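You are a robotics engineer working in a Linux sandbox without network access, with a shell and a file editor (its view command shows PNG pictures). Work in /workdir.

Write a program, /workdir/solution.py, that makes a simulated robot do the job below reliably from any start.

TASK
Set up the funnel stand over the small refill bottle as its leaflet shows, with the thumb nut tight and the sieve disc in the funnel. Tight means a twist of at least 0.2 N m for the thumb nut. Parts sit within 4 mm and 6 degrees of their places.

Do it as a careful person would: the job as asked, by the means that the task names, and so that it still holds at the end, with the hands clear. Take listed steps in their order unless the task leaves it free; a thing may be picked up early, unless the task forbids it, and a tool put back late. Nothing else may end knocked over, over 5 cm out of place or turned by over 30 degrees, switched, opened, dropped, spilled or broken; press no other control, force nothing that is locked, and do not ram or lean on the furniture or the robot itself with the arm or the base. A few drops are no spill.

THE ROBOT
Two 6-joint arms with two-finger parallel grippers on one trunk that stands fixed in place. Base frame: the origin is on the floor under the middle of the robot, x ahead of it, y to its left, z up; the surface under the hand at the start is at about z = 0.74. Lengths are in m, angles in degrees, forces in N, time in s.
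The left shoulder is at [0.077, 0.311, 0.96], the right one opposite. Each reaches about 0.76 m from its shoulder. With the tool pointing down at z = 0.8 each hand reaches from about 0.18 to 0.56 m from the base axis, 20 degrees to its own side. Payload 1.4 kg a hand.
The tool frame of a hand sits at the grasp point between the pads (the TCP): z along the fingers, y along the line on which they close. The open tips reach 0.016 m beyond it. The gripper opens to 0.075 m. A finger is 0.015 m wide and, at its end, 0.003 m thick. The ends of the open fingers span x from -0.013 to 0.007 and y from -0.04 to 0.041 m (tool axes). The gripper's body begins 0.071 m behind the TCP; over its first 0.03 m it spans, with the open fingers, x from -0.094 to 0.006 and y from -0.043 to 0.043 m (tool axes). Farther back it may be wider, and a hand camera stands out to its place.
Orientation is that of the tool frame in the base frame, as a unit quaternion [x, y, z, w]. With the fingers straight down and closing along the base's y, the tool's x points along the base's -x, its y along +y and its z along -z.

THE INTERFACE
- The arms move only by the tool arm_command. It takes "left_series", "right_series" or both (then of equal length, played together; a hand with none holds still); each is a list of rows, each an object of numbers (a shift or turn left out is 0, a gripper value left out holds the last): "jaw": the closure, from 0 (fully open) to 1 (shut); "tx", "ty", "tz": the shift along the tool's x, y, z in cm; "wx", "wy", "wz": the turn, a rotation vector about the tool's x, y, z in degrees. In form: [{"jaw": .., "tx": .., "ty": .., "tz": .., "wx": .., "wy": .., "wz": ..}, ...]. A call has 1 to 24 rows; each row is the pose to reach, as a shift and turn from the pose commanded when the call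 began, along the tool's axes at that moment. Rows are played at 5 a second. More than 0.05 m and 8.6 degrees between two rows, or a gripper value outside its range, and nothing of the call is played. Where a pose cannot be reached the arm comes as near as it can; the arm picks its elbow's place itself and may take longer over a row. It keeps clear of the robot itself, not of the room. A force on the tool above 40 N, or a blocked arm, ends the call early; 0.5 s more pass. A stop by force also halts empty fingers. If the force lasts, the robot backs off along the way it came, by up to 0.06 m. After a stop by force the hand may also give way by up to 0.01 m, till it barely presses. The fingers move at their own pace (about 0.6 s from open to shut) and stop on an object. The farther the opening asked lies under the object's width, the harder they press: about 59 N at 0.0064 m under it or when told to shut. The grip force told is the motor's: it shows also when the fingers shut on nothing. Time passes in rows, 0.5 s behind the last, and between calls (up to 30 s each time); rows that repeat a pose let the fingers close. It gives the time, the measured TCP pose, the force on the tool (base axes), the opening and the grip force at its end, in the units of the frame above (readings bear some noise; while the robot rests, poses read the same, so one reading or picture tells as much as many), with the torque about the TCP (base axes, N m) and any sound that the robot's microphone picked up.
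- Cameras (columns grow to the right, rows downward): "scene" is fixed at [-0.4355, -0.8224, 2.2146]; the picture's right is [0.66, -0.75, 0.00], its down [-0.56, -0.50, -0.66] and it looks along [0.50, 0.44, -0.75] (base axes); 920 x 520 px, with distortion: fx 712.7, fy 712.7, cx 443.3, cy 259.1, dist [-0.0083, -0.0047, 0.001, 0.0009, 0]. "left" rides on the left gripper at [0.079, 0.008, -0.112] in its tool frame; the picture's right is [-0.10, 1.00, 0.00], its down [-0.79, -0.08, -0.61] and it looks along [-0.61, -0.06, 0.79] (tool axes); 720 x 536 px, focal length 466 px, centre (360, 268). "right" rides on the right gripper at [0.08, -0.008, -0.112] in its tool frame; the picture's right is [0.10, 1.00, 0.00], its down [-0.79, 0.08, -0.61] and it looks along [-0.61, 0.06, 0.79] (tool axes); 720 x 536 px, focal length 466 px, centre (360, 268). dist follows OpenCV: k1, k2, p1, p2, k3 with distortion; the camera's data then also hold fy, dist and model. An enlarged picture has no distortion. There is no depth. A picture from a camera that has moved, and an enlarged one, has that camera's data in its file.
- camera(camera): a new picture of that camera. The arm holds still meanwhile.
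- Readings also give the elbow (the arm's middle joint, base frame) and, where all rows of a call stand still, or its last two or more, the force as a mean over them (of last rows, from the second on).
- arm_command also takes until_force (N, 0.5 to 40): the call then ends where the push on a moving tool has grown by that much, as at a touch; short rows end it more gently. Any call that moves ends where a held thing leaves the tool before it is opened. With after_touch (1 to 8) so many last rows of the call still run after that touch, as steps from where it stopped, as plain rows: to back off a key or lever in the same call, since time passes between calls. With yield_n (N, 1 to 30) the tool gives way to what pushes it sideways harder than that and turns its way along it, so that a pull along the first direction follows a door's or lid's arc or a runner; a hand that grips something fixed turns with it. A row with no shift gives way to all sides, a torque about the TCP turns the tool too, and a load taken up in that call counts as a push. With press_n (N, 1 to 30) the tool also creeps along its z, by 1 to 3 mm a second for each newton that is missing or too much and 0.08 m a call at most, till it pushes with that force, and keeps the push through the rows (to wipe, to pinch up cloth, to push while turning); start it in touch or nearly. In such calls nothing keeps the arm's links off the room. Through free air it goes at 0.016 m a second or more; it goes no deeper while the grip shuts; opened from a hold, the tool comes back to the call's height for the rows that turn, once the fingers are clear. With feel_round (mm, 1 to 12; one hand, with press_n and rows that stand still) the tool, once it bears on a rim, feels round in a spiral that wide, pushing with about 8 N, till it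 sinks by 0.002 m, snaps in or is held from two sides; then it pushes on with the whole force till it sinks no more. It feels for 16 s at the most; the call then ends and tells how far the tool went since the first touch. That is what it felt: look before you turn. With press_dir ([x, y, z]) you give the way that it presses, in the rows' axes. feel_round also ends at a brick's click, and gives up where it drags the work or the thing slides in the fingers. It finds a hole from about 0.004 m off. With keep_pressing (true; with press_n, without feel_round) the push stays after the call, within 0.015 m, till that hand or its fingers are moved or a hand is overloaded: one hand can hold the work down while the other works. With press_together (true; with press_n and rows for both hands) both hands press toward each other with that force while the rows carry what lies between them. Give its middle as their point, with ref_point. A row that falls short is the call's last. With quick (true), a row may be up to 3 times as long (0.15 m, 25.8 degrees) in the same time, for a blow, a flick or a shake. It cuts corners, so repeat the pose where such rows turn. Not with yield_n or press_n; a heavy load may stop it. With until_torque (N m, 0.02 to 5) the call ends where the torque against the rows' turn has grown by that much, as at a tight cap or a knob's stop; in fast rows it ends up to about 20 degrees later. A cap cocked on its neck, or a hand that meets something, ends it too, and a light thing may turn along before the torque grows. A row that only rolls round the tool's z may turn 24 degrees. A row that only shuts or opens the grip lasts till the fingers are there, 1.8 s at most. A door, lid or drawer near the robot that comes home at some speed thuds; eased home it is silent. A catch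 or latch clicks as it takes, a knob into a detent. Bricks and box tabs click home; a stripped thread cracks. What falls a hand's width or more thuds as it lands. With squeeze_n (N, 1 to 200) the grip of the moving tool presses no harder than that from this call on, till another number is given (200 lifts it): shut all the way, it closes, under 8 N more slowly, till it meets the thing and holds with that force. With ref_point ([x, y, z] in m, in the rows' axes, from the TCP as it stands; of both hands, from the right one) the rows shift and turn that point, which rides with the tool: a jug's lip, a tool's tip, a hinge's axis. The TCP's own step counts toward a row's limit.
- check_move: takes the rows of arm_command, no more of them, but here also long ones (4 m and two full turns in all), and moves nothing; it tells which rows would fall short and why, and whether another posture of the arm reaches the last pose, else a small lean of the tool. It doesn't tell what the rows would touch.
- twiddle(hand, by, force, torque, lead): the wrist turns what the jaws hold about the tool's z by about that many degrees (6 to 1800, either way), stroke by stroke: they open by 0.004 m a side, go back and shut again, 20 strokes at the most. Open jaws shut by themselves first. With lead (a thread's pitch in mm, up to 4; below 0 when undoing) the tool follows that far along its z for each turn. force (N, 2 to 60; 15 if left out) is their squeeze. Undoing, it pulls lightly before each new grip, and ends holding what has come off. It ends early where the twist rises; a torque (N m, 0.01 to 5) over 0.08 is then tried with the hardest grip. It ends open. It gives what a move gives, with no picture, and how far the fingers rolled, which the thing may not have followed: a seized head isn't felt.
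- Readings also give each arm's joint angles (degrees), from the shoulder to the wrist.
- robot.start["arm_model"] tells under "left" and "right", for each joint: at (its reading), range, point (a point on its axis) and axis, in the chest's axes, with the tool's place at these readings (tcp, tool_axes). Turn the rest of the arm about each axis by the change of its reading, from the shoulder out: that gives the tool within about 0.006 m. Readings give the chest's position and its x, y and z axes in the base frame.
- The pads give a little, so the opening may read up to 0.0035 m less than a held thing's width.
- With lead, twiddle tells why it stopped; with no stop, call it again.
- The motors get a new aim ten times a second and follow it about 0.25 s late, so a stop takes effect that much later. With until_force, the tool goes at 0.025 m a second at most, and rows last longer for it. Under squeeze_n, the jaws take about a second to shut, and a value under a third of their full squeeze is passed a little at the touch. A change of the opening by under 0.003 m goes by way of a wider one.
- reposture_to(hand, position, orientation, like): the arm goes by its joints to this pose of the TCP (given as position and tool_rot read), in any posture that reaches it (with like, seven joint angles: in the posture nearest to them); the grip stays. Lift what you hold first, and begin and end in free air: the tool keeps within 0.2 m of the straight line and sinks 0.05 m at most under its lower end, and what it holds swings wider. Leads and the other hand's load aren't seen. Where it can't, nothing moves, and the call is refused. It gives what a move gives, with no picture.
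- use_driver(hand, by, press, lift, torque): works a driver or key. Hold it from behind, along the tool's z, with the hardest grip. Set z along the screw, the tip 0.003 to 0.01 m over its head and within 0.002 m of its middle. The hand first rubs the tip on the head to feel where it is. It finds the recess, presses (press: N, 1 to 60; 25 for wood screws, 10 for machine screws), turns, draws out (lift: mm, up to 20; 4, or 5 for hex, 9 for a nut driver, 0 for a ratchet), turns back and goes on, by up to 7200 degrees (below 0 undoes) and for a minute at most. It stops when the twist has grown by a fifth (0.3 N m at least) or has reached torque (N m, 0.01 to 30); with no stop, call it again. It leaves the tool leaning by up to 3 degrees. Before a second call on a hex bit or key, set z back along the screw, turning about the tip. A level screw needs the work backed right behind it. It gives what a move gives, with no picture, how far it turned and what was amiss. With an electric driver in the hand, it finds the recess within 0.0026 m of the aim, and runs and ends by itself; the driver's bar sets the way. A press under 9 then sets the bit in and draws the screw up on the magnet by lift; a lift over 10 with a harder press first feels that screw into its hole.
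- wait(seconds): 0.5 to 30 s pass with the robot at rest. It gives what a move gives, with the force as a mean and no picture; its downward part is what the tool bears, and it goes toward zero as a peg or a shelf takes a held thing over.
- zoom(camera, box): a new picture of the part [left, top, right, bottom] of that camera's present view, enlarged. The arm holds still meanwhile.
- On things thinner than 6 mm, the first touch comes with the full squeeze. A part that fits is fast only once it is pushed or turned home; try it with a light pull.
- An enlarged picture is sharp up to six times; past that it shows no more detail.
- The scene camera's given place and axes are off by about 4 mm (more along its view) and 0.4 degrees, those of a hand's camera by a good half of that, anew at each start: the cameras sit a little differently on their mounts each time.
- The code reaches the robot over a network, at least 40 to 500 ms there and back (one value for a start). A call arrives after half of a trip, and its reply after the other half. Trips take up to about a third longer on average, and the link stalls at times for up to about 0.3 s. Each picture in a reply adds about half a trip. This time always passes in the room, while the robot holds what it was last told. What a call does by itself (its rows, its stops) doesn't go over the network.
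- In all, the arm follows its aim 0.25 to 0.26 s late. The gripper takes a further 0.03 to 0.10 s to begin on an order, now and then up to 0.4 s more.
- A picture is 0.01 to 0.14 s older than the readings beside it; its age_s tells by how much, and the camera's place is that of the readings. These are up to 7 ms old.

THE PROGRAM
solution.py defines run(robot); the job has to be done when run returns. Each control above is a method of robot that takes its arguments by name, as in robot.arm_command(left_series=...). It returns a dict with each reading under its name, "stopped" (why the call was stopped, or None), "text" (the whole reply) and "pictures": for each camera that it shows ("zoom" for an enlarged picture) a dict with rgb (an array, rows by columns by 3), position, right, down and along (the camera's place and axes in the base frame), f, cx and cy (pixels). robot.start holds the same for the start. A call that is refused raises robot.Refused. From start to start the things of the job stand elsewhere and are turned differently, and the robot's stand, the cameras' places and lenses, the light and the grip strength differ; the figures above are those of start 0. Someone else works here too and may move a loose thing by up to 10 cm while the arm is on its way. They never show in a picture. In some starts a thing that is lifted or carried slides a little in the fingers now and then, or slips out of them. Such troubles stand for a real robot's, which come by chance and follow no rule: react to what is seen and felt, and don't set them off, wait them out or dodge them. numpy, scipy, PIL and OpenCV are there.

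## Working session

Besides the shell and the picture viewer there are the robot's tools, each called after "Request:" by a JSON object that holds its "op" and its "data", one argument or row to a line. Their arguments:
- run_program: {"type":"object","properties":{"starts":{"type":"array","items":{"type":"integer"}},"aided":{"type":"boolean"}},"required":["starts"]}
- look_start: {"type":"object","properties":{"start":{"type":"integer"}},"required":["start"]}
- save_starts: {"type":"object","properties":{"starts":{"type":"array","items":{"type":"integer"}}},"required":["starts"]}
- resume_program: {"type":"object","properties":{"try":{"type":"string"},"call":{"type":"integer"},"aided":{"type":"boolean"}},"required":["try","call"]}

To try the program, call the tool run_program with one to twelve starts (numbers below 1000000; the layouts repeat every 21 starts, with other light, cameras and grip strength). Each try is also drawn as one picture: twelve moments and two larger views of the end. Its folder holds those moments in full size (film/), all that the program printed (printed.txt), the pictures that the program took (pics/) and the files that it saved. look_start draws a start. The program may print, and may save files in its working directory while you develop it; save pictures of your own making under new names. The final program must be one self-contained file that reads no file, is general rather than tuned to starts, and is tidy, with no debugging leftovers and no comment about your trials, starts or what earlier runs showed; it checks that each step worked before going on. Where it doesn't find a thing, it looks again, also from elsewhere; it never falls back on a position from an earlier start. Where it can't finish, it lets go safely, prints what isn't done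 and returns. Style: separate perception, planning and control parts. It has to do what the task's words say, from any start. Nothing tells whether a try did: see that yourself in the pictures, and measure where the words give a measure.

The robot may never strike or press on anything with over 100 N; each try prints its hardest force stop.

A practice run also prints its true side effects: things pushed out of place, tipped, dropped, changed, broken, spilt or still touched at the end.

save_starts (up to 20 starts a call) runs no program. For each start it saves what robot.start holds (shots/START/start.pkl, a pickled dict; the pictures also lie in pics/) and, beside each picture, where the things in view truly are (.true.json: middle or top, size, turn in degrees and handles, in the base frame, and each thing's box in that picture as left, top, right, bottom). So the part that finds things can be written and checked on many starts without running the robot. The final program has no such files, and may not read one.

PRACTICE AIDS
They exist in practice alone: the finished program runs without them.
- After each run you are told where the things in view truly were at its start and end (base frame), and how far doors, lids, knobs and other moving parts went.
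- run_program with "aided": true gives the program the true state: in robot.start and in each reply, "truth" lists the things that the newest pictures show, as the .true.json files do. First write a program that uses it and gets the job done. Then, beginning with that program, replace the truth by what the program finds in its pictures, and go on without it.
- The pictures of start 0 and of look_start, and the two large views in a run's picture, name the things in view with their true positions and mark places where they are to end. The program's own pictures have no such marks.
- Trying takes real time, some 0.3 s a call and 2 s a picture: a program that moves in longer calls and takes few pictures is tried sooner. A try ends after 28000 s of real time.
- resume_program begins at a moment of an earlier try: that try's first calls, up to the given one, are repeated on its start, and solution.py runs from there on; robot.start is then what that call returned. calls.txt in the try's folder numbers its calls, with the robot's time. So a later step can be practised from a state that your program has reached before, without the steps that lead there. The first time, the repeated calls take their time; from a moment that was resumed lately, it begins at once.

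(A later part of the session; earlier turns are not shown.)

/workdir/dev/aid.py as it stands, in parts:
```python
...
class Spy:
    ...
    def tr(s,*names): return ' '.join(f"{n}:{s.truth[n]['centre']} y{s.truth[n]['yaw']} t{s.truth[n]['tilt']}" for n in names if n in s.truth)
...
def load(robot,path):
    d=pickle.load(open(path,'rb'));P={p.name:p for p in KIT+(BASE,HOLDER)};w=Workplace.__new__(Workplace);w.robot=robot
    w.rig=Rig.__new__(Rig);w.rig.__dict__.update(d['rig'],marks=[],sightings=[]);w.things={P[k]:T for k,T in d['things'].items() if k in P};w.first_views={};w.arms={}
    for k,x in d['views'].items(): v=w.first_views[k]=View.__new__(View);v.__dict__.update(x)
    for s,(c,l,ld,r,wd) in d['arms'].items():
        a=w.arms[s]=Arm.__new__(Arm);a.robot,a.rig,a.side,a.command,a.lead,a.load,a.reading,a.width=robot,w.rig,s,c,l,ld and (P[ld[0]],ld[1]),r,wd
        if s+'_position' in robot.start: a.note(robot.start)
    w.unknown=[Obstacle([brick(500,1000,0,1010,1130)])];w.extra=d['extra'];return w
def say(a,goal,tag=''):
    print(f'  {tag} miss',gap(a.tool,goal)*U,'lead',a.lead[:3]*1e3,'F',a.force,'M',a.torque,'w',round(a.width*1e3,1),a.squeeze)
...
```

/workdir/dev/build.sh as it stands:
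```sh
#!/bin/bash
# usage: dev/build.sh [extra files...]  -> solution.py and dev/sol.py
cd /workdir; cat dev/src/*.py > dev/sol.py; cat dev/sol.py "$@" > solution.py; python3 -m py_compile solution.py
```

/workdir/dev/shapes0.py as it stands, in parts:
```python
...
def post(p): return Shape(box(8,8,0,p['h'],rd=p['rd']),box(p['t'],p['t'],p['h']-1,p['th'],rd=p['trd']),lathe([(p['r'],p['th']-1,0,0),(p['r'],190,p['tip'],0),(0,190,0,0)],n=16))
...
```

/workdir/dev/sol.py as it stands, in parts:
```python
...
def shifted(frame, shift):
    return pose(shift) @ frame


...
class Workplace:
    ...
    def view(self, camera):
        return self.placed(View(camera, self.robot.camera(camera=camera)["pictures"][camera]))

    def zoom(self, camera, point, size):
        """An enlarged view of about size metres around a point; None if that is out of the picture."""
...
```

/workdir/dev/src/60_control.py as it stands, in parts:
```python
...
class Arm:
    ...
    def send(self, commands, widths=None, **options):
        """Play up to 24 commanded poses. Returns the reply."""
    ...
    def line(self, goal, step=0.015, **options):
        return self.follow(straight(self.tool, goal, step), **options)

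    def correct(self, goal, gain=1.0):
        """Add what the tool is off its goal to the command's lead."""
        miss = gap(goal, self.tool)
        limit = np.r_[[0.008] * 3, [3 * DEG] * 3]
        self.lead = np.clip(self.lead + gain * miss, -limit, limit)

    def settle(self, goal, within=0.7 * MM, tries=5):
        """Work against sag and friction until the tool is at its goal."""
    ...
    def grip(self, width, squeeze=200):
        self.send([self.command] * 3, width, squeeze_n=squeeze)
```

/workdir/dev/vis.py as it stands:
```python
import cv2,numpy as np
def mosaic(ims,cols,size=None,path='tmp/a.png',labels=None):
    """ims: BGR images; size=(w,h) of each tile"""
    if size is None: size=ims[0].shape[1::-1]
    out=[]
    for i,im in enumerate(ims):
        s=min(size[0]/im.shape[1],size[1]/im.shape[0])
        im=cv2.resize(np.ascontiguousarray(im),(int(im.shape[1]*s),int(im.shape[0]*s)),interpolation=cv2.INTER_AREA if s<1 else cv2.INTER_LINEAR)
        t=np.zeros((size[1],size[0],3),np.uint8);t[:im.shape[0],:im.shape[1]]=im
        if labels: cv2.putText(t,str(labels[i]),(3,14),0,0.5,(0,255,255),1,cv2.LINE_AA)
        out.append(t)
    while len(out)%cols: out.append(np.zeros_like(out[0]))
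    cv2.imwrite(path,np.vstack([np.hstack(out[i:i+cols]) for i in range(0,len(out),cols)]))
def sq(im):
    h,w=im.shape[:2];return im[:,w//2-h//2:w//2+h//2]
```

```bash
cd /workdir; head -64 runs/014_start20/printed.txt | cut -c1-200; python3 -c "
import sys;sys.path.insert(0,'dev')
from vis import *
import glob
mosaic([cv2.imread(f) for f in sorted(glob.glob('runs/014_start20/d*.jpg'))]+[cv2.imread(sorted(glob.glob('runs/014_start20/pics/*zoom.png'))[-1])],4,(480,357))"
```

```text
cal left 0.73 [ 6.21 -5.53  2.76 -0.64 -0.2   0.78]
cal left 0.76 [-5.69 -9.8   7.17 -2.64  0.01 -0.48]
cal left 0.76 [ 1.71  3.25  2.54  0.14 -0.04  0.08]
cal left 0.73 [ 3.18  0.47  0.01  0.12 -0.25  0.07]
cal left 0.71 [ 1.43  4.21 -0.08 -1.54 -0.2  -0.02]
cal right 0.7 [ 6.23  2.7   2.63  0.    0.22 -0.11]
cal right 0.78 [-5.52  4.02 -4.85  0.66  0.95  0.24]
cal right 0.77 [ 2.21  0.26  0.05  0.51  0.24 -0.45]
cal right 0.76 [-1.11 -2.15  5.9   0.    0.03 -0.13]
cal right 0.79 [-0.75  2.38 -3.42 -0.22  0.07  0.27]
gauge [-1.17  0.05  0.    0.    0.   -0.09]
SAVED cal call 35
  touch 6 miss [-0.57 -0.49  7.44  0.05 -0.18  0.21] lead [0.62 0.78 1.27] F [-0.2  0.5  2.5] M [ 0.02  0.13 -0.04] w 0.0 43.4
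  touch 4 miss [-0.07 -0.09  7.25  0.03 -0.18  0.32] lead [0.62 0.78 1.27] F [-3.5  1.6  2.9] M [ 0.01 -0.02 -0.04] w 0.0 42.8
  touch 2 miss [ 0.13 -0.89  6.83 -0.06 -0.51  0.18] lead [0.62 0.78 1.27] F [ 0.1 -0.4  0.9] M [-0.02  0.08 -0.04] w 0.0 43.3
  touch 1 miss [ 0.45 -1.19  5.03 -0.06 -0.51  0.18] lead [0.62 0.78 1.27] F [-0.8  2.3 -0.5] M [-0.04 -0.02 -0.12] w 0.0 43.2
  touch 0 miss [ 0.57 -0.69  3.82 -0.08 -0.51  0.3 ] lead [0.62 0.78 1.27] F [0.3 0.  3. ] M [-0.02  0.03 -0.05] w 0.0 43.0
  touch -1 miss [ 0.67 -0.89  3.22 -0.08 -0.63  0.3 ] lead [0.62 0.78 1.27] F [ 0.2 -0.2  1.4] M [ 0.    0.07 -0.03] w 0.0 43.9
  touch -2 miss [ 0.78 -0.99  2.82 -0.18 -0.62  0.16] lead [0.62 0.78 1.27] F [-0.6  0.1  0.4] M [ 0.    0.09 -0.03] w 0.0 42.8
  touch -3 miss [ 0.01 -0.49  0.61 -0.08 -0.51  0.3 ] lead [0.62 0.78 1.27] F [ 0.  -0.4  0.9] M [-0.03  0.11  0.  ] w 0.0 43.7
  touch -4 miss [ 0.01 -0.49  0.61 -0.08 -0.51  0.3 ] lead [0.62 0.78 1.27] F [-0.1  0.4  1.3] M [ 0.    0.05 -0.02] w 0.0 43.2
  touch -6 miss [-0.07 -0.49 -0.89 -0.08 -0.4   0.3 ] lead [0.62 0.78 1.27] F [-0.8  0.2  3.4] M [-0.06  0.01 -0.02] w 0.0 42.9
  touch -8 miss [ 0.03 -0.1  -0.99 -0.09 -0.4   0.3 ] lead [0.62 0.78 1.27] F [-1.2 -0.7  4.6] M [0.01 0.05 0.02] w 0.0 42.8
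  touch -10 miss [ 0.13  0.3  -1.09  0.01 -0.4   0.43] lead [0.62 0.78 1.27] F [-2.4  0.2  6. ] M [-0.04  0.02  0.  ] w 0.0 43.2
  touch -6 miss [ 0.12 -0.2  -0.59 -0.08 -0.4   0.3 ] lead [0.62 0.78 1.27] F [-1.6  1.4  2.8] M [-0.05 -0.04  0.02] w 0.0 42.9
  touch -2 miss [ 0.42 -0.3  -0.29 -0.08 -0.4   0.3 ] lead [0.62 0.78 1.27] F [-1.1  0.8  0.3] M [-0.02 -0.02  0.01] w 0.0 43.4
  touch 2 miss [-1.18  0.21  0.02  0.03  0.07  0.32] lead [0.62 0.78 1.27] F [-1.   0.5 -3.1] M [-0.03 -0.03 -0.01] w 0.0 42.7
  touch 6 miss [-1.42  0.31  3.53  0.03  0.07  0.32] lead [0.62 0.78 1.27] F [-0.5 -1.  -1.4] M [-0.04 -0.06  0.01] w 0.0 43.1
  until 4 miss [-2.17 -0.98 15.87 -0.12  0.07  0.53] lead [0. 0. 0.] F [0.8 0.4 0.1] M [ 0.02 -0.03 -0.01] w 0.0 42.5
stopped in row 3 (right hand): the force on the tool changed by as much as was asked; the commanded pose now lies on the row's line, as far along as the tool got
  until 8 miss [ 1.23 -0.09 -0.48  0.37 -0.52  0.38] lead [0. 0. 0.] F [0.8 0.4 0.4] M [-0.01  0.13 -0.03] w 0.0 43.6
stopped in row 7 (right hand): the force on the tool changed by as much as was asked; the commanded pose now lies on the row's line, as far along as the tool got
  press miss [ 0.04  0.8  -1.03  0.22  0.64 -0.11] lead [0. 0. 0.] F [0.1 0.2 5.7] M [-0.02  0.01 -0.02] w 0.0 42.7
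time: 140.3
left_position: [0.2917, 0.4062, 1.0552]
left_tool_rot: [-0.21, 0.959, 0.04, 0.187]
left_ft_force: [-0.2, 0.2, -0.7]
left_mean force: [0.09, 0.05, 0.04]
left_wrist_torque: [-0.01, -0.02, -0.01]
left_grip_width: 0.0749
left_grip_force: 0.0
left_joint angles: [-24.7, -12.1, 0.0, 98.2, 71.7,
drip cup right Grip(point=(0, 0, 14.5), width=58, opening=75, depth=11, yaws=(0,), cost=0) 22.499999999999993 0.1023262103849114
 seen 0.65 1.0 [-0.63 -0.4   0.16 -0.14 -0.15  0.2 ]
  at miss [ 0.04 -0.26 -0.35 -0.04  0.22 -0.02] lead [-4.7  -0.74  7.5 ] F [-0.6 -0.2 -0.5] M [-0.03 -0.01 -0.01] w 74.8 0.1
  shut miss [-0.46 -0.17 -0.56  0.09  0.33  0.39] lead [-4.7  -0.74  7.5 ] F [ 0.1 -0.1  0.5] M [-0.01 -0.01  0.  ] w 56.9 35.3
 held 0.59 0.89 [-2.31 -0.13  0.65 -0.31 -0.99  0.55] expected [-0.32  0.   -0.49 -0.1  -0.2   0.47] sd [0.34 0.57 0.42 0.36 0.39 4.95]
 held 0.62 0.89 [ 0.24 -0.09 -0.27 -0.27 -0.13  0.11]
 receiver 0.77 0.46 [ 0.14  0.65  2.73  0.12 -0.11 -0.12]
  z=12 miss [ 1.29 -0.26  2.28  0.45 -0.66 -0.11] lead [-3.69 -0.51  8.  ] F [-8.5 -5.4  1.5] M [-0.01 -0.07  0.07] w 56.9 34.3
      cup:[0.47, -0.083, 0.783] y30.0 t1
  z=7 miss [-0.32 -0.45  1.2   0.06 -0.02 -0.09] lead [-4.6  -0.33  8.  ] F [-1.8 -1.5  0.7] M [-0.01 -0.01  0.03] w 56.9 34.2
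      cup:[0.469, -0.084, 0.777] y30.0 t1
  z=5 miss [-0.51 -0.15  2.29  0.15 -0.03  0.05] lead [-4.37 -0.01  8.  ] F [-1.5 -0.7  0.9] M [-0.05  0.04  0.01] w 56.9 35.2
      cup:[0.469, -0.084, 0.776] y30.0 t1
  z=2 miss [-0.06  0.54  1.3   0.17  0.1   0.06] lead [-4.02  0.1   8.  ] F [-0.7 -0.3  0.7] M [-0.02  0.05  0.  ] w 56.9 35.0
      cup:[0.469, -0.084, 0.772] y30.0 t1
  z=0 miss [ 0.34 -0.36  2.81  0.06  0.11  0.04] lead [-3.97 -0.28  8.  ] F [-7.3 -5.4  1.8] M [ 0.09 -0.02 -0.05] w 56.9 34.6
      cup:[0.469, -0.084, 0.772] y30.0 t1
  z=-1.5 miss [ 0.04  0.54  4.9   0.04 -0.02  0.02] lead [-4.21 -0.03  8.  ] F [-0.3 -0.2  2.2] M [0.07 0.07 0.03] w 56.9 35.1
      cup:[0.469, -0.084, 0.772] y30.0 t1
 after 0.77 [ 0.07 -0.28  0.08 -0.04 -0.9  -0.  ] cup:[0.47, -0.085, 0.767] y32.0 t0
bottle right Grip(point=(0, 0, 72), width=50, opening=75, depth=4, yaws=(0,), cost=0) 29.99999999999999 0.1602078591290545
 seen 0.82 0.97 [-0.27 -3.87  2.68 -0.18 -0.12 -0.6 ]
```

View /workdir/tmp/a.png

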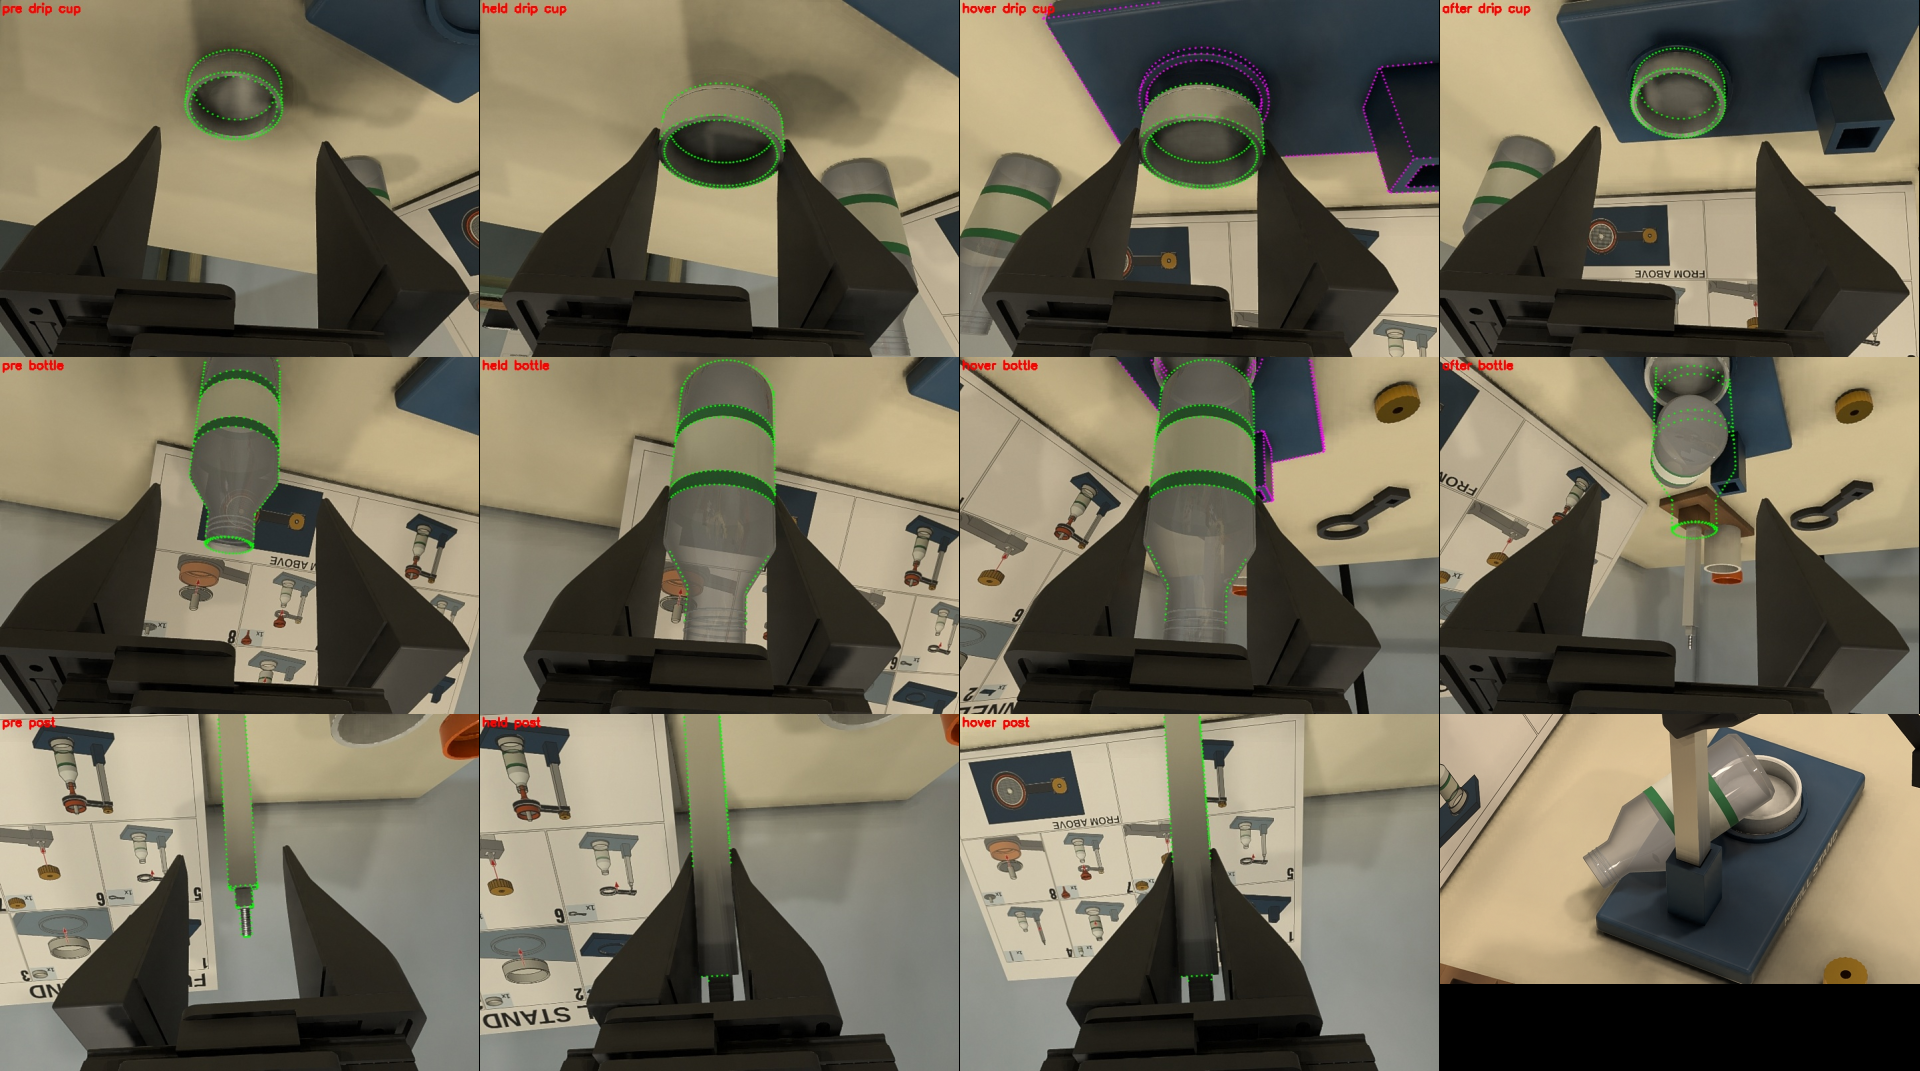

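```bash
cd /workdir
sed -i 's/limit = np.r_\[\[0.008\] \* 3/limit = np.r_[[0.02] * 3/' dev/src/60_control.py; cat > dev/exp015.py <<'EOF'
def brief(r): return [l for l in r['text'].split('\n') if not l.startswith(('left_','right_','chest','time'))][:3]
def run(robot):
    robot=Spy(robot);w=load(robot,'/workdir/runs/014_start20/post.pkl');a=w.arms['left'];g=w.extra['goal']
    T=shifted(g,.053*Z+[.002,0,0])@inv(a.load[1]);a.line(T);a.settle(T);say(a,T,'over');print(robot.tr('post'))
    t=robot.last['time'];down=(a.reading[:3,:3].T@-Z).tolist()
    r=a.send([a.command]*4,press_n=8,feel_round=5,press_dir=down);print(str(brief(r))[:700],r['time']-t);say(a,g@inv(a.load[1]),'felt');print(robot.tr('post'))
    w.zoom('scene',g[:3,3]+.05*Z,.1)
    r=a.send([a.command]*12,press_n=8,press_dir=down);print(str(brief(r))[:700],r['time']-t);say(a,g@inv(a.load[1]),'pressed');print(robot.tr('post'))
    a.grip(.046);print(robot.tr('post'));say(a,g@inv(a.load[1]),'open')
    w.zoom('scene',g[:3,3]+.05*Z,.1)
EOF
dev/build.sh dev/aid.py dev/exp015.py
```

```text
(no output)
```

Request:
{"op": "resume_program", "data": {
  "try": "014_start20",
  "call": 143,
  "aided": true
}}

```text
start 20: the program ran to its end; ended at 262 s after 11 calls; force stops 0; side effects: none; picture: runs/015_start20/film.png
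truly, at the start (base frame, m): drip cup middle [0.414, -0.21, 0.749], turned -23.0 degrees; small refill bottle middle [0.547, -0.246, 0.802], turned 73.0 degrees; square post middle [0.564, 0.147, 0.849], turned -82.0 degrees; ring arm middle [0.387, 0.224, 0.746], turned 54.0 degrees; small orange funnel middle [0.571, 0.326, 0.779], turned -146.0 degrees; sieve disc middle [0.236, -0.217, 0.755], turned -174.0 degrees; thumb nut middle [0.363, 0.017, 0.747], turned 9.0 degrees; funnel stand base middle [0.47, -0.05, 0.774], turned -90.0 degrees; funnel holder middle [0.556, 0.197, 0.78], turned -82.0 degrees
truly, at the end (base frame, m): small refill bottle middle [0.613, -0.137, 0.766], turned -26.0 degrees; square post middle [0.568, 0.087, 0.764], turned -180.0 degrees; ring arm middle [0.387, 0.224, 0.746], turned 54.0 degrees; small orange funnel middle [0.571, 0.326, 0.779], turned -146.0 degrees; thumb nut middle [0.363, 0.017, 0.747], turned 9.0 degrees; funnel stand base middle [0.47, -0.05, 0.774], turned -90.0 degrees; funnel holder middle [0.554, 0.197, 0.78], turned -83.0 degrees; funnel stand leaflet middle [0.73, -0.084, 0.873], turned -89.0 degrees
  over miss [ 0.76 -0.51  1.58 -0.16 -0.2   0.26] lead [ 1.75  3.47 -0.08] F [-3.8  3.5  0.4] M [ 0.03  0.07 -0.06] w 15.7 38.6
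post:[0.476, 0.007, 0.903] y-89.0 t1
["left joints allow a turn about the tool's z of: [160.0, -80.0]", 'the left tool went since the first touch: [-0.0027, 0.0012, -0.0018]'] 17.5
  felt miss [  0.76  -0.51  49.66  -5.22 -10.79   2.52] lead [0. 0. 0.] F [-0.8  0.9 10.3] M [0.17 0.14 0.08] w 15.7 38.0
post:[0.476, 0.006, 0.903] y-87.0 t5
["left joints allow a turn about the tool's z of: [160.0, -80.0]"] 20.600000000000023
  pressed miss [  0.75  -0.41  49.76  -5.22 -10.79   2.52] lead [0. 0. 0.] F [ 0.4 -0.3  9.5] M [0.17 0.   0.08] w 15.7 38.6
post:[0.476, 0.006, 0.903] y-87.0 t5
post:[0.568, 0.087, 0.764] y-180.0 t92
  open miss [-25.83  14.55  -4.17   0.58  -1.19   0.67] lead [0. 0. 0.] F [ 1.2 -1.9  0.1] M [ 0.05 -0.07  0.02] w 45.4 0.0
```

```bash
cd /workdir && python3 -c "
import sys;sys.path.insert(0,'dev')
from vis import *
import glob
fs=sorted(glob.glob('runs/015_start20/pics/*zoom.png'))
mosaic([cv2.imread(f) for f in fs],2)"
```

```text
(no output)
```

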